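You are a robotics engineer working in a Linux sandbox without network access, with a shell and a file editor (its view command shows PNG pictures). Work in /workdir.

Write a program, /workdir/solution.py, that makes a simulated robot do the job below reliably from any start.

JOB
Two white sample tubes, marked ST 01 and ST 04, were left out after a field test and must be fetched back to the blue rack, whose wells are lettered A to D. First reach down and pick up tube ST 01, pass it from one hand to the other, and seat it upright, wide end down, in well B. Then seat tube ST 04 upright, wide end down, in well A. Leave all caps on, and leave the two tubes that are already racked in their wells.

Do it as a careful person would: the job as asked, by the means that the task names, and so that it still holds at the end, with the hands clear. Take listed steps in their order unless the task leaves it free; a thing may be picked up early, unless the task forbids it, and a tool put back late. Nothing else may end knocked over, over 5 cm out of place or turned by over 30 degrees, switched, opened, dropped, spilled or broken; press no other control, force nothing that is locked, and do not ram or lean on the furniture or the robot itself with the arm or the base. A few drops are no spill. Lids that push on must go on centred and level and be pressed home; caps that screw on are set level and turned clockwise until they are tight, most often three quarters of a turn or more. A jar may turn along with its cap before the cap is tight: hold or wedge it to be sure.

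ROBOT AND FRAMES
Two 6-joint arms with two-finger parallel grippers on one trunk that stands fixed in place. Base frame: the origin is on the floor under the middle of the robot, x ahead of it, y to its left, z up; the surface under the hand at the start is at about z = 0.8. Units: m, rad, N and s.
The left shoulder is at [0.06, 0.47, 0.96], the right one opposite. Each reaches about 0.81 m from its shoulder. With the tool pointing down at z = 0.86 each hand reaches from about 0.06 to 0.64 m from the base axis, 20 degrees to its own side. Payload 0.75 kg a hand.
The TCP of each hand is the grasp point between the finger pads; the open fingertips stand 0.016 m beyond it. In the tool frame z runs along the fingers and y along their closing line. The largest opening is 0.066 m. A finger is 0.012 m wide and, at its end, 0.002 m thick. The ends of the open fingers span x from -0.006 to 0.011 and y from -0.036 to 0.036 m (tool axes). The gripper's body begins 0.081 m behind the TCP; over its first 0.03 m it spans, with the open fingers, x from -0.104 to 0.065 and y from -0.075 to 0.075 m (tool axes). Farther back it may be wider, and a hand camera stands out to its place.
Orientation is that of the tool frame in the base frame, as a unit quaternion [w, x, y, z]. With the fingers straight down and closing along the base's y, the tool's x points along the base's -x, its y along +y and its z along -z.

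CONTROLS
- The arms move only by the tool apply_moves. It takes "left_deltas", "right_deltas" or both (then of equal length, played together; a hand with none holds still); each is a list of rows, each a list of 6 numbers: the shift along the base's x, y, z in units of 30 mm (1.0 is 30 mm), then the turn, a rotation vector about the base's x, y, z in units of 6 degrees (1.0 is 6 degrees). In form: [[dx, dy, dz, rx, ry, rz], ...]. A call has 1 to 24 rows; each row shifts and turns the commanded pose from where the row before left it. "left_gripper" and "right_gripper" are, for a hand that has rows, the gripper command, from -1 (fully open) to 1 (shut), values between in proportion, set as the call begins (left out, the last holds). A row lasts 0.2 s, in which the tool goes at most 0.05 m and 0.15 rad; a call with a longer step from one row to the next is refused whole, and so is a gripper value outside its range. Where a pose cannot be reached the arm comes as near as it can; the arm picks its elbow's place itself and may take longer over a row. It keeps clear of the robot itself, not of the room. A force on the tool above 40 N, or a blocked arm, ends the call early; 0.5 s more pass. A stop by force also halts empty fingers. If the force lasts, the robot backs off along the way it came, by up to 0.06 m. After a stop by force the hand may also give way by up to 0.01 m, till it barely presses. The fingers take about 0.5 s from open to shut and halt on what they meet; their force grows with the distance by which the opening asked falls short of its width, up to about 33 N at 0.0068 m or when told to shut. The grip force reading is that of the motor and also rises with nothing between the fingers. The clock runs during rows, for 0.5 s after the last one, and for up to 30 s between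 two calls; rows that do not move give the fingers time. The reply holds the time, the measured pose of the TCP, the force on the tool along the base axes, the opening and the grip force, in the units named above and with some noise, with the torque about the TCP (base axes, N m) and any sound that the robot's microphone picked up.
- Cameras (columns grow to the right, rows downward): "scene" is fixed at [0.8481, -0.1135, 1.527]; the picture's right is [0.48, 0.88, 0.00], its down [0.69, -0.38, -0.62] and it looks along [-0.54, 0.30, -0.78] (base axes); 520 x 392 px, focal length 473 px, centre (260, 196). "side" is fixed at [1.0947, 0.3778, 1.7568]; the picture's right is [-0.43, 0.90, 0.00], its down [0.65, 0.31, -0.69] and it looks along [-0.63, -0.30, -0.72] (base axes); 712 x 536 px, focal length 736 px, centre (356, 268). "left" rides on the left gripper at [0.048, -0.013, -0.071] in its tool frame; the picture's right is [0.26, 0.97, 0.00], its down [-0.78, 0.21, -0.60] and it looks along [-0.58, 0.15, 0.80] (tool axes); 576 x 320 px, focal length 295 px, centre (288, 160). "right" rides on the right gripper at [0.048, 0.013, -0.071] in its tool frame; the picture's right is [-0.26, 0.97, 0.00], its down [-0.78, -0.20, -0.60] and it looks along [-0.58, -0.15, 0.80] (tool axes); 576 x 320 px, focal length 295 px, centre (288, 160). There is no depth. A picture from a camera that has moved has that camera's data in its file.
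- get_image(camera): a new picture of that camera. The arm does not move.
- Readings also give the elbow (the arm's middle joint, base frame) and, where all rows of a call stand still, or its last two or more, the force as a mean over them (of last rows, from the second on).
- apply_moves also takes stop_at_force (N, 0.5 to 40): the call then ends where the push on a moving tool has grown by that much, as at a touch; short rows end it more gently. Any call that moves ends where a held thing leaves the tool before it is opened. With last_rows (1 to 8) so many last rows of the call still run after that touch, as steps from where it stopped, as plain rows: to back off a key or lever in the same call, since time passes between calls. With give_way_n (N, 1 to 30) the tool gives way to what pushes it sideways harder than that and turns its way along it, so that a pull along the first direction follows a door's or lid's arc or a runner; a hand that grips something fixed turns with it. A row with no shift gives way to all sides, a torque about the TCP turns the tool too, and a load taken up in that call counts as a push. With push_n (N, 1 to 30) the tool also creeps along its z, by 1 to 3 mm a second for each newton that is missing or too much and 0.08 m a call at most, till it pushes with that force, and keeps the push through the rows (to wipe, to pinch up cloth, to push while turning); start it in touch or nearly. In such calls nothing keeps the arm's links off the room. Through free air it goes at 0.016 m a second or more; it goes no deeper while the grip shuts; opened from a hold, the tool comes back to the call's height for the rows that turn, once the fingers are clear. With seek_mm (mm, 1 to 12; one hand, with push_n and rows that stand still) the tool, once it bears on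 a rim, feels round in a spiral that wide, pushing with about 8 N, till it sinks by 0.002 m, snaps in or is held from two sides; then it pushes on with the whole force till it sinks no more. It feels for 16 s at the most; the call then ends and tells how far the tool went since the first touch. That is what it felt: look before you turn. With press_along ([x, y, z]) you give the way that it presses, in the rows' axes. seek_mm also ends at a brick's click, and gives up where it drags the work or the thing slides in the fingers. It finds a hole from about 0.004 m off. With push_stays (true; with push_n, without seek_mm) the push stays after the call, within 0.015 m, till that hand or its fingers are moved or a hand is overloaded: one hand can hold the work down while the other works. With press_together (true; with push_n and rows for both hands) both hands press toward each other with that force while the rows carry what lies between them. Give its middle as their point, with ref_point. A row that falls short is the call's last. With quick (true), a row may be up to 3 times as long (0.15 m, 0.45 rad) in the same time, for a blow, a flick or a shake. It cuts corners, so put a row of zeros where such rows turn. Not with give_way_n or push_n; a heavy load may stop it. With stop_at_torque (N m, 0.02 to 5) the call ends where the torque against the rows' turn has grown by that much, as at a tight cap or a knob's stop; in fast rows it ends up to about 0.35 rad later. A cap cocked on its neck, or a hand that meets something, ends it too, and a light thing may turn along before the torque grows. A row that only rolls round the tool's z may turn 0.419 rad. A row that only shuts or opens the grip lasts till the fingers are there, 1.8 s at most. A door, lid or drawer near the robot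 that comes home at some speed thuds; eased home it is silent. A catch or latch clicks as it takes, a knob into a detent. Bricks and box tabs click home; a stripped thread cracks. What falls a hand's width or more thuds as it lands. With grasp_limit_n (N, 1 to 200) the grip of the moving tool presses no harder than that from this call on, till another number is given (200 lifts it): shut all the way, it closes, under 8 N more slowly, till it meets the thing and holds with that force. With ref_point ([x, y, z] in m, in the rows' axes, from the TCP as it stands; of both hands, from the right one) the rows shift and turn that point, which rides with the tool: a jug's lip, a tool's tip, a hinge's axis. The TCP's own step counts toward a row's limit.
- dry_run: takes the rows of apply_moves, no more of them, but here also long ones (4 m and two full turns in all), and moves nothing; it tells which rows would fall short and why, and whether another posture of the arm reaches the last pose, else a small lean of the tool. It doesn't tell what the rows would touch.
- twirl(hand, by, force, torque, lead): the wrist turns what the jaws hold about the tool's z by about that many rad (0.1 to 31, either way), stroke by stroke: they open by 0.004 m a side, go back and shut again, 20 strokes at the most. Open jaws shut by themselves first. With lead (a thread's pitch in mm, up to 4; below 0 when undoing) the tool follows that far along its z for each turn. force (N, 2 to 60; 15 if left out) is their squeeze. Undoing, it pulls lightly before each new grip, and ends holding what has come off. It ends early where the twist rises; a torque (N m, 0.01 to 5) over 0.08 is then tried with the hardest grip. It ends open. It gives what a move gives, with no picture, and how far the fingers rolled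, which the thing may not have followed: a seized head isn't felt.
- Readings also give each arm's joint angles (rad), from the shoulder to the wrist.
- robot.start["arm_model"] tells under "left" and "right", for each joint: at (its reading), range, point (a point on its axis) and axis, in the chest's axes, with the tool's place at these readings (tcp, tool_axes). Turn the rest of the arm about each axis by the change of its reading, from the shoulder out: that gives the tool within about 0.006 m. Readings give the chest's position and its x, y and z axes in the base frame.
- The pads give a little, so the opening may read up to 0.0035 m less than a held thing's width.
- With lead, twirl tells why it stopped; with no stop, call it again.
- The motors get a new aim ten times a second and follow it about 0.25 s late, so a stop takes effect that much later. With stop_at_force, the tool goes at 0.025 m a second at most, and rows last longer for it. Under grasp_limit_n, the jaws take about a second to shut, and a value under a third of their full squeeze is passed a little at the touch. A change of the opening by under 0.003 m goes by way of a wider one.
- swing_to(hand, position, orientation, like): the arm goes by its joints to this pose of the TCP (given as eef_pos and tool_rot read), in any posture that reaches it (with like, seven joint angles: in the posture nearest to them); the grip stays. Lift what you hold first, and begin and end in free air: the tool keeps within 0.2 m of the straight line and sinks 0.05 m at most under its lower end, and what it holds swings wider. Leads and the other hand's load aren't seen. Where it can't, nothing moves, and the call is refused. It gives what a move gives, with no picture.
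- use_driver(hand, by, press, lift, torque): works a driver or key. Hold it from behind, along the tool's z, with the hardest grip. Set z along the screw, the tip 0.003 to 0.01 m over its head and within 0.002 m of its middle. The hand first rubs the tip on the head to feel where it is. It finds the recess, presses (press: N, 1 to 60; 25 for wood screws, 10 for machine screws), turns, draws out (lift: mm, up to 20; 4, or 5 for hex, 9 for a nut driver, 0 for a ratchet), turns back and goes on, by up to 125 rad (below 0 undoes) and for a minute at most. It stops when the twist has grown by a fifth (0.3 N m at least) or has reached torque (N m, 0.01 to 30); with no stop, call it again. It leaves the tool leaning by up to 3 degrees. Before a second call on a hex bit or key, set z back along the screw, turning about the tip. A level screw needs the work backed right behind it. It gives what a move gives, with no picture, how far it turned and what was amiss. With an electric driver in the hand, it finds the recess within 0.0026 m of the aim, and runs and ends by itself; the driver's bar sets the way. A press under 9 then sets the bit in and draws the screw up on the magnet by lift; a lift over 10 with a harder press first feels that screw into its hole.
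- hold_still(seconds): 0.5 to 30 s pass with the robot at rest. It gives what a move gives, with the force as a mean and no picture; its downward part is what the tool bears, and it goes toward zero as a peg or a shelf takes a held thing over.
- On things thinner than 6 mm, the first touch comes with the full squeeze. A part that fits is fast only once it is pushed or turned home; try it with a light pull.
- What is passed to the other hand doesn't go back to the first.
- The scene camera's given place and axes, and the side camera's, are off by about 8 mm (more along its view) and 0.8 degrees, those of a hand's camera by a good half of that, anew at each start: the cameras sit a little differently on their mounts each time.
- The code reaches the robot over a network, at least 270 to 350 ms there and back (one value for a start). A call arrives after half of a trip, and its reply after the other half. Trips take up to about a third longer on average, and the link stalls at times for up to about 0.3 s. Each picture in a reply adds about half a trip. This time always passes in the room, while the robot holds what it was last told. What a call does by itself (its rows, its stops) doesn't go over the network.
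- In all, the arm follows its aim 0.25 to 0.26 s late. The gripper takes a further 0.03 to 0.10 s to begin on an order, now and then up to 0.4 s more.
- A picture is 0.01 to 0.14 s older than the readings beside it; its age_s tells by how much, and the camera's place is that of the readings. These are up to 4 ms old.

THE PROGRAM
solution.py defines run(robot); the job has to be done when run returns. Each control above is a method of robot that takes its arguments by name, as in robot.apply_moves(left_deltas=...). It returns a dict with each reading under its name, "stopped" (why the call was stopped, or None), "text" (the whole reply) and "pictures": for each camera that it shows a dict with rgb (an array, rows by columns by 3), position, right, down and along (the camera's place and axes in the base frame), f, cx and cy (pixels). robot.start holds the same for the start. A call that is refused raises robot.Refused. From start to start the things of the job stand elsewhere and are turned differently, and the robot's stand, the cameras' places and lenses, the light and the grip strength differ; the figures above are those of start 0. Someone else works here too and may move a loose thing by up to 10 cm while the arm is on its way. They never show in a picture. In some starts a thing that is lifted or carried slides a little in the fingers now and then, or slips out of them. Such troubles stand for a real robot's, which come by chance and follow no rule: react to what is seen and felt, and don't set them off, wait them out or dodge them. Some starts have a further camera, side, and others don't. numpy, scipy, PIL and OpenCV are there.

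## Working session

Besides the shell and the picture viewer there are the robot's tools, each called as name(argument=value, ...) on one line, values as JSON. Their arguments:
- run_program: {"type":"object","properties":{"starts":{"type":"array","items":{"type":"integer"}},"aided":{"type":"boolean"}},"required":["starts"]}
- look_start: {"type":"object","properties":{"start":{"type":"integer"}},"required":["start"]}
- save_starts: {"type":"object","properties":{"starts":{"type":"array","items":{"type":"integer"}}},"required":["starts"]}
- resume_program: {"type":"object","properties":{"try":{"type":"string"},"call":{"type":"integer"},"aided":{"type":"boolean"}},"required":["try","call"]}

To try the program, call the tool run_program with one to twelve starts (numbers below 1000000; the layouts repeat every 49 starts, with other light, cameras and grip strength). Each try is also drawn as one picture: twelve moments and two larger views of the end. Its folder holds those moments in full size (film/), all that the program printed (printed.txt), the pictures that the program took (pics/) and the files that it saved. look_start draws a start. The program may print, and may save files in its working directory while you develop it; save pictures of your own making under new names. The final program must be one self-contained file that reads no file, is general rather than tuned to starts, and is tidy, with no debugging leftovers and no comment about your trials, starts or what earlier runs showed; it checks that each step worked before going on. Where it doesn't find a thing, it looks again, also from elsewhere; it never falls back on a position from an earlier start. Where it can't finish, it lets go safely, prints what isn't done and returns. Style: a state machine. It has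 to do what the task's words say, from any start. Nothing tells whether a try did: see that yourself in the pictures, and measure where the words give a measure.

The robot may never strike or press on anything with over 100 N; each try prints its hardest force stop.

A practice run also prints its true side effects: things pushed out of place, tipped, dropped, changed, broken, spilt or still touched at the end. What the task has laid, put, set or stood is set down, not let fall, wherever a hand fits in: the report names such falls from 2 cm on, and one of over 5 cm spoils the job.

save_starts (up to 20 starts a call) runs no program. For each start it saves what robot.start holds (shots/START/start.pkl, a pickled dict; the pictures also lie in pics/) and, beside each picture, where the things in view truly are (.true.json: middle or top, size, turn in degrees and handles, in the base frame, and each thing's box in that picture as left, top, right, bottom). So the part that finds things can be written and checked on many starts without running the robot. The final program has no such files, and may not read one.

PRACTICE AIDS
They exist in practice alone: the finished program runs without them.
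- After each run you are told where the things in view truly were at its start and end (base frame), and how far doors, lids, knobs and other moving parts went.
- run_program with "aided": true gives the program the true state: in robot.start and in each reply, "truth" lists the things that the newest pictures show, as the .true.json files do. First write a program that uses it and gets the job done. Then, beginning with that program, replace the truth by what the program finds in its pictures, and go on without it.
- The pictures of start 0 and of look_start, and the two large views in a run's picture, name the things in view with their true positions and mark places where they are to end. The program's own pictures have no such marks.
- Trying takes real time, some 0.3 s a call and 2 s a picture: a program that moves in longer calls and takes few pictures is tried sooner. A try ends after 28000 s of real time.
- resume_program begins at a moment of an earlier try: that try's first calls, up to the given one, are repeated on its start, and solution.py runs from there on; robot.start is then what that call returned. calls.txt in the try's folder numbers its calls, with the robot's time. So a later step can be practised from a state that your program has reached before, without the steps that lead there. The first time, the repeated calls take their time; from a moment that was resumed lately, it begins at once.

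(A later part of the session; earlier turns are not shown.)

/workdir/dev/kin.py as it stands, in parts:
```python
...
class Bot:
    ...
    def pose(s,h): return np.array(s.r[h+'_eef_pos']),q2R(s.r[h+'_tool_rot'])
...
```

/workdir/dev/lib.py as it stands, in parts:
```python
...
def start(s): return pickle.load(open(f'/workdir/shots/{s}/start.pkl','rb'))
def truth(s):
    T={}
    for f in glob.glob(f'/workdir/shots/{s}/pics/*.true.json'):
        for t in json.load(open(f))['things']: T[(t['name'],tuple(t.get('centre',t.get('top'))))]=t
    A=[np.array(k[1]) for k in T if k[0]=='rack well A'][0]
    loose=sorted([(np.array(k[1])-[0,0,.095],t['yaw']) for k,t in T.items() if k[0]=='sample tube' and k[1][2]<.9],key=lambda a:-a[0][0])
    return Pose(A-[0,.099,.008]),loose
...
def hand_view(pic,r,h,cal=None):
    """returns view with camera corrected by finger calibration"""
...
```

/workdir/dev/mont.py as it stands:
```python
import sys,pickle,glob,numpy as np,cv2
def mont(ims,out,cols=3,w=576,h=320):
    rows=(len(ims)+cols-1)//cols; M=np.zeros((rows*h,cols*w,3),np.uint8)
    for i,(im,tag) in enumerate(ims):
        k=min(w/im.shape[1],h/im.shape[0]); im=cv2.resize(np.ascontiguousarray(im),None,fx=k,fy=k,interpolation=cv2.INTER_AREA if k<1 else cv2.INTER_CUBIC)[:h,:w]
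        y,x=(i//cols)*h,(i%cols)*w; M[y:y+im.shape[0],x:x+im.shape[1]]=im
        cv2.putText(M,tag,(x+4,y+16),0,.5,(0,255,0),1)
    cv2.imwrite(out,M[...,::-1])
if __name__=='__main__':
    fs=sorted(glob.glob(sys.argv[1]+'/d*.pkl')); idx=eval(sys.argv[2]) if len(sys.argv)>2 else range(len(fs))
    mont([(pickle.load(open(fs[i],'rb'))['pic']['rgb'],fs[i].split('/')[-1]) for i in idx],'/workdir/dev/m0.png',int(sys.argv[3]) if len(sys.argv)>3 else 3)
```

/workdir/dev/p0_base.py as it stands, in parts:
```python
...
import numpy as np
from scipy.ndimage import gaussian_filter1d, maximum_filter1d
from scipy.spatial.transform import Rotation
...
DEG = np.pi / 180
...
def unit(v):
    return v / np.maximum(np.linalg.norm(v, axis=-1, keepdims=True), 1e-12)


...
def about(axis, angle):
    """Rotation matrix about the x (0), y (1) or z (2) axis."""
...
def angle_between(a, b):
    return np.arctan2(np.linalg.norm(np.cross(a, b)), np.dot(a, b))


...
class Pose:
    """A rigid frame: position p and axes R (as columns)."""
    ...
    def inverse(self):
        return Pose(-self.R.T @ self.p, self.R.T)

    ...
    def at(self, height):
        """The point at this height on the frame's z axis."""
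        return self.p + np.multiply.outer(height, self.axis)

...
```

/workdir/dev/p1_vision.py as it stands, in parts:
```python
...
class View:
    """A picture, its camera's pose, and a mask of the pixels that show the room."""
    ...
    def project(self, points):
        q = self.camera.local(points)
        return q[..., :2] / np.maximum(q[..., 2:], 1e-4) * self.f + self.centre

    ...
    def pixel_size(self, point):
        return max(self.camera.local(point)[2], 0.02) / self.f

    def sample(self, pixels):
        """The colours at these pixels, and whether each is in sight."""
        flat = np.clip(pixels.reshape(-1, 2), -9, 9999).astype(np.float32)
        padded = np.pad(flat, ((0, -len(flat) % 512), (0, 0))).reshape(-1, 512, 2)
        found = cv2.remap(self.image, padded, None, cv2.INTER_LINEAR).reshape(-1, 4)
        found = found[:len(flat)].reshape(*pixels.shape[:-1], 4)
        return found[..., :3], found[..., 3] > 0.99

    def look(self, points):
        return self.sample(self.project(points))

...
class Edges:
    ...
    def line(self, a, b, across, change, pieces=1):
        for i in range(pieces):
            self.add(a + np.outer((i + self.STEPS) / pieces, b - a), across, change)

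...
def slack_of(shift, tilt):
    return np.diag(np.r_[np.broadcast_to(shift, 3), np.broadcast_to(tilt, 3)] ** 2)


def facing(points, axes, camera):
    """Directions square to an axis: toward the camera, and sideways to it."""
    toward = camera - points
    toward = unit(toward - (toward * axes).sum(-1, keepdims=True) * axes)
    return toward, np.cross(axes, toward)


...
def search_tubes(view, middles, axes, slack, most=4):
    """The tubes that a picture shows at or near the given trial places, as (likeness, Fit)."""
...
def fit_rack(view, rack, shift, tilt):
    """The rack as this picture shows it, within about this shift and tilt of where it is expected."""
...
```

View /workdir/start0/pics/000_scene.png

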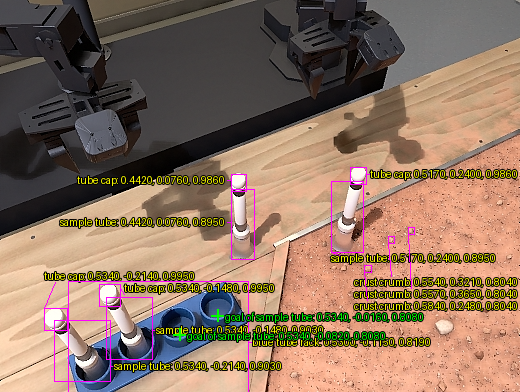

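View /workdir/start0/pics/000_side.png

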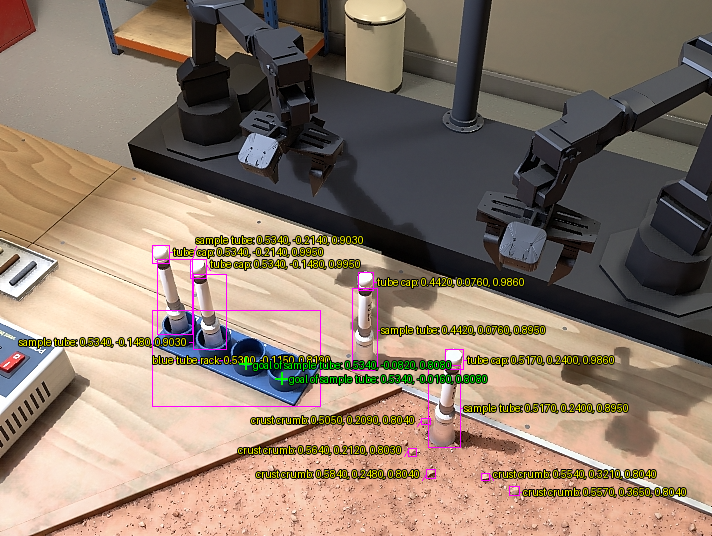

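```bash
cd /workdir; cat dev/t10.py; cat dev/t9.py; ls runs/005_start8 runs/005_start6; cat shots/0/pics/000_scene.true.json | head -80
```

```text
from lib import *
def unwrap(v,pose,k=10):
    toward,side=facing(pose.at(.125),pose.axis,v.camera.p)
    z=np.arange(98,152,1/k)/1000; a=np.arange(-12,12,1/k)/9.5
    P=pose.at(z)[None]+.0095*(np.cos(a)[:,None,None]*toward+np.sin(a)[:,None,None]*side)
    return v.look(P)[0].clip(0,255).astype(np.uint8)
ims=[]
def find(v,p,n=20000):
    m=p+.125*UP+RANDOM.normal(size=(n,3))*.015; a=unit(UP+RANDOM.normal(size=(n,3))*3*DEG)
    return search_tubes(v,m,a,slack_of(.015,4*DEG),2)
for run in('runs/005_start8','runs/005_start6'):
    fs=sorted(glob.glob(run+'/d*.pkl')); d=pickle.load(open(fs[2],'rb')); cal=hand_view(d['pic'],d['r'],'left').cal
    p=np.array([t['centre'] for t in d['truth'] if t['name']=='sample tube'][0])-.095*UP
    for i in range(4,12):
        d=pickle.load(open(fs[i],'rb')); v=hand_view(d['pic'],d['r'],'left',cal); F=find(v,p); l,f=F[0]
        print(i,round(l,2),f.found,f.in_sight,((f.pose.at(.11)-p-.11*UP)*1000).round(1),(f.pose.axis[:2]/DEG).round(1),(f.error*[1e3,1e3,1e3,57,57,57]).round(1))
        if i in(8,): ims.append((unwrap(v,f.pose),''))
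for s in range(60):
    d=start(s); rack,loose=truth(s)
    for h in('left','right'):
        v=hand_view(d['pictures'][h],d,h); p,yaw=loose[1]; n=about(2,(yaw-90)*DEG)[:,0]; t=unit((v.camera.p-p)*[1,1,0])
        if n@t>.8 and v.look(p+np.outer([.1,.15],UP))[1].all():
            F=find(v,p)
            if F and F[0][0]>.6: ims.append((unwrap(v,F[0][1].pose),f'{s}{h}'))
    for h in('side',):
        v=View(d['pictures'][h]); p,yaw=loose[1]; n=about(2,(yaw-90)*DEG)[:,0]; t=unit((v.camera.p-p)*[1,1,0])
        if n@t>.95:
            F=find(v,p)
            if F and F[0][0]>.6: ims.append((unwrap(v,F[0][1].pose),f'{s}{h}'))
mont(ims[:9],'dev/m0.png',3,540,240)
from lib import *
gx,gy=np.meshgrid(np.arange(.18,.85,.004),np.arange(-.4,.6,.004)); G=np.c_[gx.ravel(),gy.ravel(),np.full(gx.size,.8+TUBE_MIDDLE)]
R=[];ims=[];T=0
for s in range(0,60):
    d=start(s); rack,loose=truth(s)
    for cam in('scene','side'):
        v=View(d['pictures'][cam]); f=fit_rack(v,rack,.012,.5*DEG); v.camera=rack@f.pose.inverse()@v.camera
        t=time.time(); F=search_tubes(v,G,np.tile(UP,(len(G),1)),slack_of((.01,.01,.003),.7*DEG),7); T+=time.time()-t
        tr=[l[0] for l in loose]+[well_pose(rack,w).p for w in'CD']; hit=set()
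        for l,f in F:
            e=[np.linalg.norm(f.pose.at(.125)[:2]-p[:2]) for p in tr]; k=int(np.argmin(e)); ok=e[k]<.02
            R.append((s,cam=='side',k if ok else -1,l,f.support,f.in_sight,e[k]))
            if ok: hit.add(k)
            if (not ok and l>.45 and f.support>.5) or (ok and k<2 and (l<.55 or f.support<.6)): ims.append((draw(v,[tube_edges(f.pose,v)],3,15),f'{s}{cam} {k if ok else -1} {l:.2f} {f.support:.2f}'))
        for k in(0,1):
            if k not in hit: ims.append((draw(v,[tube_edges(Pose(tr[k]),v)],3,15),f'{s}{cam} MISS {k}'))
R=np.array(R); print('time',T/120)
for k in(0,1,2,3,-1):
    r=R[R[:,2]==k]; print(k,len(r),'like',np.percentile(r[:,3],[0,5,50,95,100]).round(2),'sup',np.percentile(r[:,4],[0,5,50,95,100]).round(2),'err',(np.percentile(r[:,6],[50,90,100])*1000).round(1))
print(len(ims)); mont(ims[:24],'dev/m0.png',8,220,330)
runs/005_start6:
calls.txt
d000_scene_start.pkl
d001_side_start.pkl
d002_left_start.pkl
d003_right_start.pkl
d004_left_hi.pkl
d005_left_b0.12_u0.08_p60.pkl
d006_left_b0.12_u0.03_p45.pkl
d007_left_b0.08_u0_p45.pkl
d008_left_b0.08_u0_p30.pkl
d009_left_b0.04_u0_p30.pkl
d010_left_b0.04_u-0.05_p45.pkl
d011_left_b0.04_u0.04_p40.pkl
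d012_scene_a.pkl
d013_side_a.pkl
d014_right_rack10_80.pkl
d015_right_rack10_60.pkl
d016_right_rack0_80.pkl
d017_right_rack30_70.pkl
d018_left_face.pkl
d019_right_face.pkl
d020_scene_face.pkl
d021_side_face.pkl
d022_left_half.pkl
d023_left_shut.pkl
d024_right_shut.pkl
film
film.png
pics
printed.txt
solution.py

runs/005_start8:
calls.txt
d000_scene_start.pkl
d001_side_start.pkl
d002_left_start.pkl
d003_right_start.pkl
d004_left_hi.pkl
d005_left_b0.12_u0.08_p60.pkl
d006_left_b0.12_u0.03_p45.pkl
d007_left_b0.08_u0_p45.pkl
d008_left_b0.08_u0_p30.pkl
d009_left_b0.04_u0_p30.pkl
d010_left_b0.04_u-0.05_p45.pkl
d011_left_b0.04_u0.04_p40.pkl
d012_scene_a.pkl
d013_side_a.pkl
d014_right_rack10_80.pkl
d015_right_rack10_60.pkl
d016_right_rack0_80.pkl
d017_right_rack30_70.pkl
d018_left_face.pkl
d019_right_face.pkl
d020_scene_face.pkl
d021_side_face.pkl
d022_left_half.pkl
d023_left_shut.pkl
d024_right_shut.pkl
film
film.png
pics
printed.txt
solution.py
{"time_s": 0.0, "things": [{"name": "sample tube", "centre": [0.517, 0.24, 0.895], "size": [0.041, 0.041, 0.19], "yaw": 175.0, "tilt": 0, "foot_top_z": [0.8, 0.99], "box": [331, 181, 363, 252]}, {"name": "rack well B", "top": [0.534, -0.082, 0.808], "size": [0.047, 0.047], "yaw": -90.0}, {"name": "sample tube", "centre": [0.442, 0.076, 0.895], "size": [0.041, 0.041, 0.19], "yaw": 172.0, "tilt": 0, "foot_top_z": [0.8, 0.99], "box": [231, 189, 254, 259]}, {"name": "rack well A", "top": [0.534, -0.016, 0.808], "size": [0.047, 0.047], "yaw": -90.0}, {"name": "tube cap", "centre": [0.517, 0.24, 0.986], "size": [0.022, 0.022, 0.017], "yaw": 175.0, "tilt": 0, "foot_top_z": [0.978, 0.995], "box": [350, 167, 366, 184]}, {"name": "tube cap", "centre": [0.442, 0.076, 0.986], "size": [0.022, 0.022, 0.017], "yaw": 172.0, "tilt": 0, "foot_top_z": [0.978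, 0.995], "box": [231, 174, 246, 191]}, {"name": "tube cap", "centre": [0.534, -0.148, 0.995], "size": [0.022, 0.022, 0.017], "yaw": -80.0, "tilt": 0, "foot_top_z": [0.986, 1.003], "box": [99, 284, 120, 306]}, {"name": "tube cap", "centre": [0.534, -0.214, 0.995], "size": [0.022, 0.022, 0.017], "yaw": -105.0, "tilt": 0, "foot_top_z": [0.986, 1.003], "box": [44, 308, 67, 330]}, {"name": "sample tube", "centre": [0.534, -0.148, 0.903], "size": [0.041, 0.041, 0.19], "yaw": -80.0, "tilt": 0, "foot_top_z": [0.808, 0.998], "box": [106, 297, 152, 359]}, {"name": "sample tube", "centre": [0.534, -0.214, 0.903], "size": [0.041, 0.041, 0.19], "yaw": -105.0, "tilt": 0, "foot_top_z": [0.808, 0.998], "box": [54, 320, 110, 381]}, {"name": "crust crumb", "centre": [0.505, 0.209, 0.804], "size": [0.013, 0.009, 0.007], "yaw": -71.0, "tilt": 0, "foot_top_z": [0.8, 0.807]}, {"name": "blue tube rack", "centre": [0.53, -0.115, 0.819], "size": [0.27, 0.084, 0.038], "yaw": -90.0, "tilt": 0, "foot_top_z": [0.8, 0.838], "box": [68, 281, 248, 392]}, {"name": "crust crumb", "centre": [0.554, 0.321, 0.804], "size": [0.013, 0.011, 0.007], "yaw": 0.0, "tilt": 0, "foot_top_z": [0.8, 0.807], "box": [388, 236, 394, 243]}, {"name": "crust crumb", "centre": [0.557, 0.365, 0.804], "size": [0.015, 0.01, 0.008], "yaw": -38.0, "tilt": 0, "foot_top_z": [0.8, 0.808], "box": [408, 227, 414, 234]}, {"name": "crust crumb", "centre": [0.564, 0.212, 0.803], "size": [0.013, 0.009, 0.007], "yaw": 82.0, "tilt": 0, "foot_top_z": [0.8, 0.807]}, {"name": "crust crumb", "centre": [0.584, 0.248, 0.804], "size": [0.013, 0.012, 0.008], "yaw": 28.0, "tilt": 0, "foot_top_z": [0.8, 0.808], "box": [364, 265, 371, 272]}]}
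```

```bash
cd /workdir; cat > dev/t11.py <<'EOF'
from lib import *
# cache tube fits in all start views
def find(v,p,n,sp,tl):
    m=p+.125*UP+RANDOM.normal(size=(n,3))*sp; a=unit(UP+RANDOM.normal(size=(n,3))*tl*DEG)
    return search_tubes(v,m,a,slack_of(sp,(tl+.5)*DEG),2)
out=[]
for s in range(60):
    d=start(s); rack,loose=truth(s)
    for cam in('left','right','scene','side'):
        if cam in('left','right'): v=hand_view(d['pictures'][cam],d,cam); sp,tl,n=.015,3,12000
        else:
            v=View(d['pictures'][cam]); f=fit_rack(v,rack,.012,.5*DEG); v.camera=rack@f.pose.inverse()@v.camera; sp,tl,n=.005,.3,1500
        for k,(p,yaw) in enumerate(loose):
            if not v.look(p+np.outer([.1,.15],UP))[1].any(): continue
            F=find(v,p,n,sp,tl)
            if F: 
                l,f=F[0]; out.append(dict(s=s,cam=cam,k=k,camera=(v.camera.p,v.camera.R),pose=(f.pose.p,f.pose.R),l=l,sup=f.support,n=f.in_sight,yaw=yaw,p=p))
pickle.dump(out,open('dev/fits.pkl','wb'))
print(len(out))
print(np.round([[truth(s)[1][0][1]-90,truth(s)[1][1][1]-90] for s in range(49)]).astype(int).T%360)
print({tuple(np.round(start(s)['chest position'],3)) for s in range(60)})
for h in('left','right'):
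    P=np.array([start(s)['arm_model'][h]['joints'][1]['point'] if 'joints' in start(s)['arm_model'][h] else start(s)['arm_model'][h]['point'][1] for s in range(60)]); print(P.min(0),P.max(0))
print(start(0)['arm_model']['left'])
EOF
time python dev/t11.py
```

```text
297
[[ 85  76 302  29 102  85 183 212 184 133   0 199  13 249 107  37  53 338
  181  33  13 274 286 228  64 336  97 266 244 282 229 145 336 223  17 287
  237 224  40  16 287 185 352 320 188 295 177 189 100]
 [ 82  33 193 188 306 136 241  51 309 343 226 209 272  21 289 302 313  76
  213 359  36 304 315 194 203 359 138 126   9  96 155 227 345 325 105   2
   93 227  25 165 289 184  60 205 161  51 111  39 265]]
{(np.float64(0.0), np.float64(0.0), np.float64(0.96))}
[0.06 0.47 0.  ] [0.06 0.47 0.  ]
[ 0.06 -0.47  0.  ] [ 0.06 -0.47  0.  ]
{'at': [0.53058, 0.01798, 0.0, 1.616, 0.00017, 1.52001, 0.52866], 'range': [[-3.05433, 3.05433], [-1.81514, 1.22173], [0.0, 0.0], [0.03491, 3.10669], [-3.05433, 3.05433], [-1.8326, 2.19911], [-3.05433, 3.05433]], 'point': [[0.06, 0.47, -0.048], [0.06, 0.47, 0.0], [0.06, 0.47, 0.0], [0.116, 0.4371, 0.2989], [0.2882, 0.3361, 0.2862], [0.3743, 0.2856, 0.2799], [0.3731, 0.2863, 0.1752]], 'axis': [[0.0, 0.0, -1.0], [0.506, 0.8625, 0.0], [0.0, 0.0, 0.0], [0.506, 0.8625, 0.0], [-0.8608, 0.505, 0.0632], [0.506, 0.8625, -0.0002], [0.0109, -0.0062, 0.9999]], 'slides': [False, False, False, False, False, False, False], 'tcp': [0.3721, 0.2869, 0.0802], 'tool_axes': [[-0.9999, 0.0011, 0.0101], [0.0011, 1.0, 0.0062], [-0.0101, 0.0062, -0.9999]]}
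real	1m12.335s
user	1m9.553s
sys	0m3.057s
```

```bash
cd /workdir; cat > dev/t12.py <<'EOF'
from lib import *
O=pickle.load(open('dev/fits.pkl','rb'))
def unwrap(v,pose,yaw,k=12):
    n=about(2,(yaw-90)*DEG)[:,0]; toward,side=facing(pose.at(.125),pose.axis,pose.at(.125)+n)
    z=np.arange(98,152,1/k)/1000; a=np.arange(-10,10,1/k)/9.5
    P=pose.at(z)[None]+.0095*(np.cos(a)[:,None,None]*toward+np.sin(a)[:,None,None]*side)
    return v.look(P)[0].clip(0,255).astype(np.uint8)
ims=[]
for o in O:
    v=View(start(o['s'])['pictures'][o['cam']]); v.camera=Pose(*o['camera']); pose=Pose(*o['pose'])
    n=about(2,(o['yaw']-90)*DEG)[:,0]; t=unit((v.camera.p-pose.p)*[1,1,0])
    if n@t>.75 and o['cam'] in('left','right') and o['sup']>.7 and o['l']>.4 and v.look(pose.at(np.array([.1,.15])))[1].all(): ims.append((v.pixel_size(pose.at(.125)),unwrap(v,pose,o['yaw']),f"{o['s']}{o['cam']}{o['k']}"))
ims.sort(key=lambda a:a[0]); ims=[i[1:] for i in ims]
run='runs/005_start8'
fs=sorted(glob.glob(run+'/d*.pkl')); d=pickle.load(open(fs[2],'rb')); cal=hand_view(d['pic'],d['r'],'left').cal
t=[t for t in d['truth'] if t['name']=='sample tube'][0]; p=np.array(t['centre'])-.095*UP
for i in(7,8):
    d=pickle.load(open(fs[i],'rb')); v=hand_view(d['pic'],d['r'],'left',cal)
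    m=p+.125*UP+RANDOM.normal(size=(20000,3))*.015; a=unit(UP+RANDOM.normal(size=(20000,3))*3*DEG)
    f=search_tubes(v,m,a,slack_of(.015,4*DEG),2)[0][1]; ims.insert(0,(unwrap(v,f.pose,t['yaw']),'c'))
print(len(ims))
for im,_ in ims:
    for z in range(100,152,5): cv2.line(im,((z-98)*12,230),((z-98)*12,240),(255,0,0),1+(z%10==0))
    for a in(-5,0,5): cv2.line(im,(0,(a+10)*12),(10,(a+10)*12),(255,0,0),1)
mont(ims[:8],'dev/m0.png',2,648,240)
EOF
time python dev/t12.py
```

```text
13
real	0m4.965s
user	0m4.091s
sys	0m1.100s
```

View /workdir/dev/m0.png

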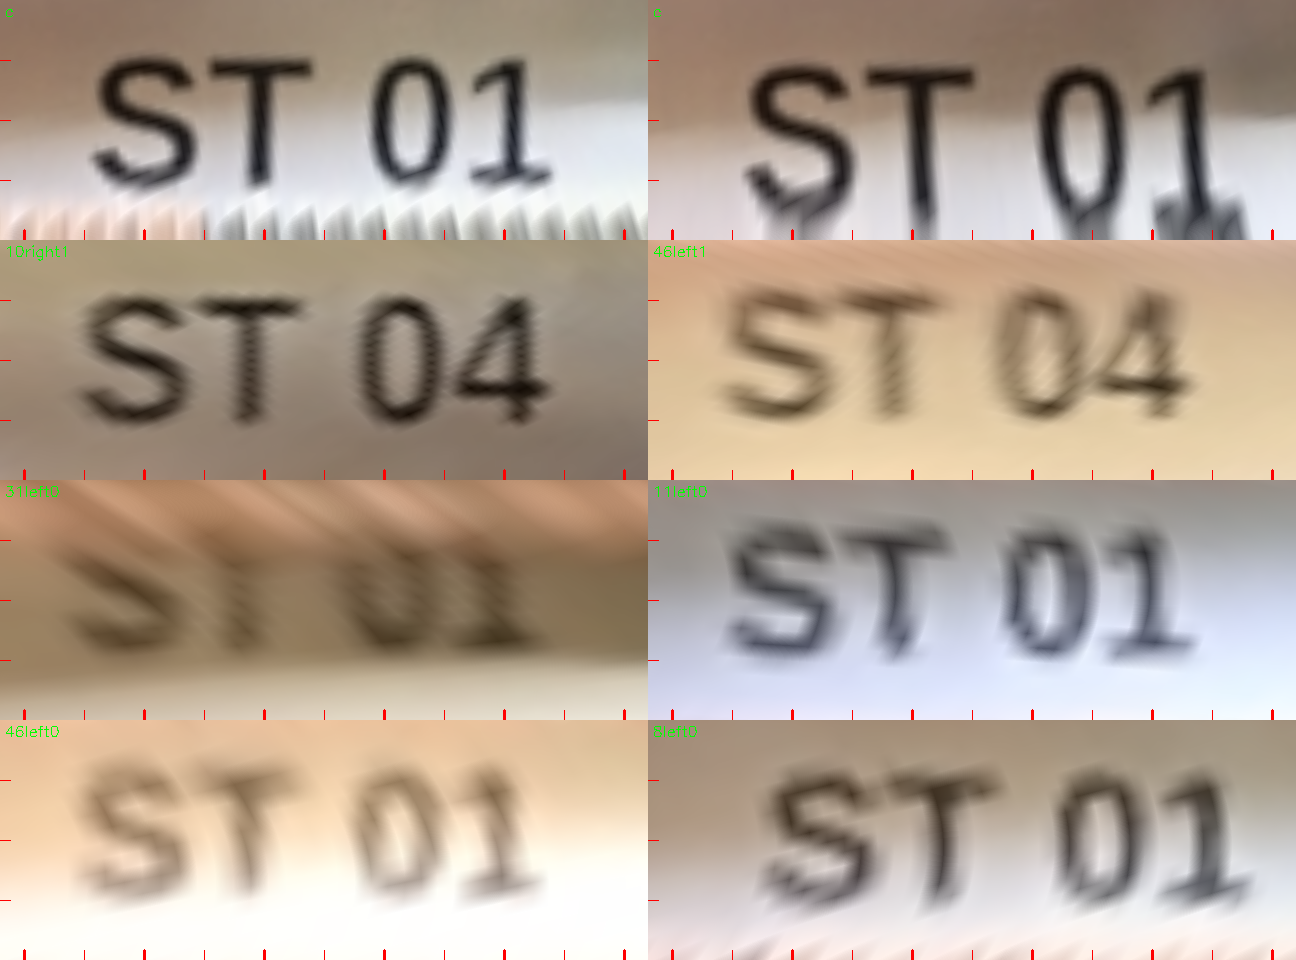

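```bash
cd /workdir; cat > dev/p2_label.py <<'EOF'

# ----------------------------------------------------------------------- labels
# Pen strokes of a label in mm: along the tube from its foot, and round it.

LABEL_STROKES = [
    [(113.0, -3.2), (111.3, -4.5), (108.2, -4.5), (106.1, -2.9), (106.8, -1.0), (111.8, 0.8), (113.0, 2.7),
     (111.3, 4.5), (107.6, 4.5), (105.6, 2.9)],
    [(114.9, -4.4), (122.5, -4.4)], [(118.7, -4.4), (118.7, 4.5)],
    [(131.5, -4.6), (133.4, -3.6), (134.2, 0), (133.4, 3.6), (131.5, 4.6), (129.5, 3.6), (128.7, 0),
     (129.5, -3.6), (131.5, -4.6)]]
DIGIT_STROKES = {
    "ST 01": [[(137.4, -3.0), (140.0, -4.5), (140.1, 4.4)], [(137.3, 4.4), (142.8, 4.4)]],
    "ST 04": [[(141.3, 4.5), (141.3, -4.5), (136.5, 2.4), (143.2, 2.4)]]}
LABEL_ALONG, LABEL_ROUND = np.arange(98, 150, 0.5), np.arange(-11, 11.1, 0.5)
LABEL_HEIGHT = 0.124


def draw_label(strokes, blur):
    """A label's ink on the unrolled shaft, blurred by so many mm round and along it."""
    canvas = np.zeros((len(LABEL_ROUND) * 12, len(LABEL_ALONG) * 4), np.float32)
    corner = [LABEL_ALONG[0] - 0.19, 3 * LABEL_ROUND[0] - 0.69]
    cv2.polylines(canvas, [((np.array(s) - corner) * 8).round().astype(np.int32) for s in strokes], False, 1, 9)
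    return gaussian_filter(cv2.resize(canvas, None, fx=0.25, fy=0.25, interpolation=cv2.INTER_AREA), 2 * blur)


def read_label(view, pose):
    """The name on a tube if the picture shows it beyond doubt, else None; and whether the
    picture is good enough to have shown a label that faces the camera."""
    toward, side = facing(pose.at(LABEL_HEIGHT), pose.axis, view.camera.p)
    angles = LABEL_ROUND[:, None, None] / 1000 / SHAFT_RADIUS
    pixels = view.project(pose.at(LABEL_ALONG / 1000)
                          + SHAFT_RADIUS * (np.cos(angles) * toward + np.sin(angles) * side))
    colours, seen = view.sample(pixels)
    footprint = np.array([0.5 / np.median(np.linalg.norm(np.diff(pixels, axis=k), axis=-1)) for k in (0, 1)])
    if seen.mean() < 0.97 or footprint.max() > 2.6:
        return None, False

    def levelled(image):
        return image - gaussian_filter1d(image, 16, axis=-1, mode="reflect")

    ink = levelled(-np.log(colours.mean(-1) + 20))
    labels = np.array([draw_label(LABEL_STROKES + strokes, 0.2 + 0.5 * footprint)
                       for strokes in DIGIT_STROKES.values()])
    rows, best = len(LABEL_ROUND), (0, 0)
    for down, along in itertools.product(range(-20, 21), range(-6, 7)):
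        weight = np.cos(angles[:, 0]) * (np.abs(LABEL_ROUND - down / 2) < 6)[:, None]
        first, second = weight * levelled(np.roll(labels, (-down * -1, along), (1, 2))[:, rows:2 * rows])
        shown, shared, telling = weight * ink, (first + second) / 2, (second - first) / 2
        match = max((shown * label).sum() / np.linalg.norm(label) for label in (first, second))
        match /= np.linalg.norm(shown) + 1e-9
        if match > best[0]:
            gains = np.linalg.lstsq(np.column_stack([shared.ravel(), telling.ravel()]), shown.ravel(), None)[0]
            best = match, gains[1] / gains[0], down / 2 / 9.5, footprint
    return best
EOF
sed -i 's/from scipy.ndimage import gaussian_filter1d, maximum_filter1d/from scipy.ndimage import gaussian_filter, gaussian_filter1d, maximum_filter1d/' dev/p0_base.py
cat > dev/t13.py <<'EOF'
from lib import *
O=pickle.load(open('dev/fits.pkl','rb'))
R=[];T=time.time()
for o in O:
    if o['sup']<.6 or o['l']<.4: continue
    d=start(o['s'])
    v=View(d['pictures'][o['cam']]); v.camera=Pose(*o['camera']); pose=Pose(*o['pose'])
    n=about(2,(o['yaw']-90)*DEG)[:,0]; t=unit((v.camera.p-pose.p)*[1,1,0]); a=angle_between(n,t)/DEG
    b=read_label(v,pose)
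    if len(b)==4: R.append((b[0],o['s'],o['cam'],o['k'],a,b[1],b[2]/DEG,*b[3]))
print(time.time()-T,len(R))
for r in sorted(R,reverse=True):
    if r[0]>.6 or r[4]<45: print('%.2f %2d %5s k%d ang %3.0f tell %5.2f at %3.0f fp %.1f %.1f'%r, 'WRONG' if (r[5]>0)!=(r[3]==1) else '')
EOF
time python dev/t13.py
```

```text
139.12614750862122 194
0.96 51 scene k0 ang  14 tell -1.04 at -15 fp 1.4 1.6 
0.96  9  left k0 ang  45 tell -1.00 at -48 fp 1.2 1.4 
0.94 51  side k0 ang  47 tell -1.14 at  48 fp 1.3 1.3 
0.94 46  left k0 ang   9 tell -1.16 at  -6 fp 1.3 1.4 
0.93  1  side k1 ang  48 tell  0.91 at -51 fp 1.1 1.7 
0.93 17 scene k0 ang  25 tell -1.05 at -24 fp 1.3 1.8 
0.93 30  left k0 ang  57 tell -0.79 at  57 fp 1.3 1.2 
0.93 11  left k0 ang   1 tell -1.23 at  -6 fp 1.2 1.4 
0.93  3  side k0 ang  46 tell -1.12 at -48 fp 1.4 1.7 
0.93 25 scene k0 ang   8 tell -0.77 at   6 fp 1.8 2.1 
0.93 31  left k0 ang  37 tell -0.88 at -42 fp 1.0 1.7 
0.92 32 scene k1 ang  13 tell  0.67 at  15 fp 1.9 2.2 
0.92 17  left k1 ang  52 tell  0.98 at -57 fp 0.8 1.5 
0.92 46  left k1 ang  19 tell  0.90 at -15 fp 0.7 1.3 
0.92 32 scene k0 ang  28 tell -0.83 at  27 fp 1.8 2.1 
0.92 25 scene k1 ang  19 tell  1.27 at  18 fp 2.0 2.2 
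0.92 10 right k1 ang   6 tell  1.02 at   0 fp 0.6 1.1 
0.91  1  side k0 ang  35 tell -1.05 at -39 fp 0.9 1.6 
0.91 33  left k0 ang  17 tell -1.08 at  18 fp 1.4 1.7 
0.90 13 scene k0 ang  36 tell -1.12 at -39 fp 1.5 2.0 
0.90 23  left k0 ang  57 tell -1.23 at  57 fp 0.9 1.2 
0.90 48  side k0 ang  39 tell -0.96 at  42 fp 1.3 1.9 
0.90 47  left k0 ang  12 tell -1.23 at  12 fp 1.4 1.7 
0.90  7  left k0 ang  30 tell -0.97 at  27 fp 1.5 1.6 
0.90 16  side k0 ang  38 tell -1.13 at -39 fp 1.5 2.2 
0.90 31  side k0 ang  38 tell -1.18 at  36 fp 1.0 1.3 
0.90  7 scene k1 ang  56 tell  1.07 at  57 fp 1.5 1.9 
0.89 57  left k0 ang   4 tell -0.83 at  -6 fp 1.5 1.6 
0.89 36  side k0 ang   6 tell -1.49 at  -6 fp 1.6 1.9 
0.89 15  side k1 ang  44 tell  1.24 at -48 fp 1.4 1.5 
0.88  7  side k0 ang  59 tell -1.09 at -60 fp 1.3 1.4 
0.88  6  left k0 ang   2 tell -1.29 at  -6 fp 1.3 1.7 
0.88  8 scene k1 ang  22 tell  0.80 at -21 fp 1.6 1.9 
0.88 35  side k1 ang  23 tell  0.64 at -24 fp 1.1 1.9 
0.88 34  side k1 ang  25 tell  0.76 at -27 fp 1.9 2.3 
0.88 25  side k1 ang  49 tell  0.61 at -48 fp 2.0 2.1 
0.87 48 scene k1 ang  56 tell  0.88 at -60 fp 1.9 2.2 
0.87 57  side k1 ang  47 tell  0.72 at -48 fp 1.1 1.2 
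0.87 17  side k0 ang  54 tell -0.94 at  54 fp 1.4 2.1 
0.87 37  left k0 ang  42 tell -1.28 at  39 fp 1.5 1.6 
0.87 38 scene k1 ang  52 tell  0.55 at  54 fp 1.7 2.2 
0.86 39  side k1 ang  27 tell  0.83 at  27 fp 1.9 2.3 
0.86 40 scene k0 ang  23 tell -1.13 at -24 fp 1.8 1.9 
0.86 28  side k1 ang  33 tell  0.94 at -36 fp 1.1 1.3 
0.86 45 scene k1 ang  24 tell  0.91 at  24 fp 1.5 2.5 
0.86 19  side k1 ang  39 tell  0.27 at  39 fp 1.5 1.9 
0.86  9  side k1 ang  54 tell  0.26 at -54 fp 1.5 2.1 
0.85 59  side k0 ang  29 tell -1.05 at  30 fp 2.2 2.5 
0.85 38  side k0 ang   1 tell -1.14 at   0 fp 0.9 1.5 
0.84 40 scene k1 ang  39 tell  0.97 at -45 fp 1.8 2.0 
0.84 52  side k0 ang   0 tell -1.19 at   3 fp 1.7 2.4 
0.84 38  side k1 ang  21 tell  0.76 at -21 fp 1.2 1.5 
0.84 17 scene k1 ang  61 tell  1.13 at  60 fp 1.5 1.9 
0.84 53  side k0 ang  61 tell -0.78 at  60 fp 0.9 1.7 
0.83 28 scene k0 ang  45 tell -1.37 at -45 fp 1.5 2.1 
0.82 29  side k0 ang  40 tell -0.80 at -42 fp 1.6 1.8 
0.82  0  side k1 ang  57 tell  0.95 at  60 fp 1.6 2.3 
0.81 13  side k1 ang   2 tell  0.60 at   3 fp 1.2 1.4 
0.81 12  side k0 ang  27 tell -1.39 at -27 fp 1.5 2.3 
0.80 58  side k1 ang  52 tell  0.81 at -54 fp 1.9 2.5 
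0.78 45  side k0 ang  42 tell -1.07 at -45 fp 1.5 1.9 
0.78 27 scene k0 ang  48 tell -1.16 at -51 fp 1.5 1.8 
0.78  9 scene k1 ang  21 tell  0.56 at  24 fp 1.9 2.3 
0.77 42 scene k0 ang  31 tell -1.12 at  30 fp 1.6 2.2 
0.75 42  side k1 ang  33 tell  0.26 at  33 fp 1.7 2.6 
0.73  3 scene k0 ang  66 tell -0.52 at  60 fp 1.6 2.4 
0.73 14 scene k1 ang  39 tell  0.24 at -42 fp 1.8 1.9 
0.72 10 scene k0 ang  68 tell -0.30 at  60 fp 2.1 2.3 
0.70 35 scene k0 ang  43 tell -1.59 at -42 fp 2.1 2.5 
0.70 28 scene k1 ang  56 tell  0.44 at  57 fp 1.8 2.2 
0.67 25  side k0 ang  73 tell  0.38 at -60 fp 1.7 1.9 WRONG
0.66 36  left k0 ang  59 tell -0.83 at  60 fp 0.9 1.1 
0.65 50  side k1 ang  67 tell  1.21 at  60 fp 1.6 2.1 
0.65  8  left k0 ang  12 tell  0.73 at   9 fp 1.2 1.3 WRONG
0.64 56 scene k1 ang  67 tell  2.30 at  60 fp 1.9 2.6 
0.63 33 scene k1 ang  17 tell  0.77 at  18 fp 2.2 2.4 
real	2m19.712s
user	2m18.224s
sys	0m1.620s
```

```bash
cd /workdir; python - <<'EOF'
import sys; sys.path.insert(0,'dev')
from lib import *
d=start(3)
for k,v in d.items():
    if k not in('pictures','arm_model','text'): print(k,v)
print({k:v for k,v in d['pictures']['left'].items() if k!='rgb'})
EOF
cat runs/005_start8/calls.txt | head -20; tail -20 runs/005_start8/printed.txt
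```

```text
stopped None
t 0.0
left_eef_pos [0.296, 0.7447, 0.9875]
left_tool_rot [-0.012, -0.001, 1.0, -0.013]
left_ft_force [-0.2, 0.3, 0.6]
left_torque [0.01, -0.02, -0.01]
left_width 0.0661
left_grip_force 0.0
left_joint angles [-0.86, 0.059, 0.0, 1.742, -0.002, 1.375, -0.859]
left_elbow [0.1133, 0.5285, 1.2543]
right_eef_pos [0.3343, -0.116, 1.0007]
right_tool_rot [-0.003, -0.001, 1.0, -0.005]
right_ft_force [0.2, 0.6, 0.0]
right_torque [0.06, -0.05, 0.0]
right_width 0.0661
right_grip_force 0.1
right_joint angles [0.913, 0.323, 0.0, 1.333, 0.0, 1.499, 0.909]
right_elbow [0.1529, -0.3494, 1.2247]
chest position [0.0001, -0.0002, 0.9599]
chest axes [[1.0, 0.0, 0.0], [0.0, 1.0, 0.0], [0.0, 0.0, 1.0]]
{'position': array([0.25  , 0.7347, 1.0605]), 'right': array([-0.2578,  0.9661, -0.0181]), 'down': array([0.7894, 0.2214, 0.5725]), 'along': array([ 0.5571,  0.1334, -0.8197]), 'f': 294.6, 'cx': 288.0, 'cy': 160.0, 'age_s': 0.118}
1 0.3 s get_image
2 0.8 s get_image
3 1.4 s get_image
4 2.0 s get_image
5 3.8 s apply_moves
6 5.3 s apply_moves
7 8.4 s apply_moves
8 11.1 s apply_moves
9 11.5 s get_image
10 13.5 s apply_moves
11 13.9 s get_image
12 15.9 s apply_moves
13 16.3 s get_image
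14 17.9 s apply_moves
15 18.3 s get_image
16 20.1 s apply_moves
17 20.5 s get_image
18 22.1 s apply_moves
19 22.5 s get_image
20 24.3 s apply_moves
[array([0.635, 0.196, 0.895]), array([0.435, 0.148, 0.895])] [ 0.534 -0.082  0.808]
[ 0.442  0.227  1.588  0.005  0.785 -0.01 ]
[ 0.443  0.232  1.916 -0.021  0.234  0.019]
[ 0.443  0.356  1.799  0.021  0.199 -0.023]
[ 0.445  0.38   1.936  0.016 -0.244 -0.012]
[ 0.445  0.478  1.791 -0.031 -0.162  0.028]
[ 0.443  0.579  1.625 -0.017  0.155  0.016]
[ 0.443  0.464  1.609 -0.003  0.243  0.   ]
[ 0.941  0.44   1.368 -0.143  1.213  0.805]
[ 1.023  0.442  1.662 -0.571  0.771  1.208]
[ 0.894  0.703  1.033 -0.145  1.285  0.93 ]
[ 0.857  0.112  1.731 -0.12   1.002  0.38 ]
0.0358
0.0
```

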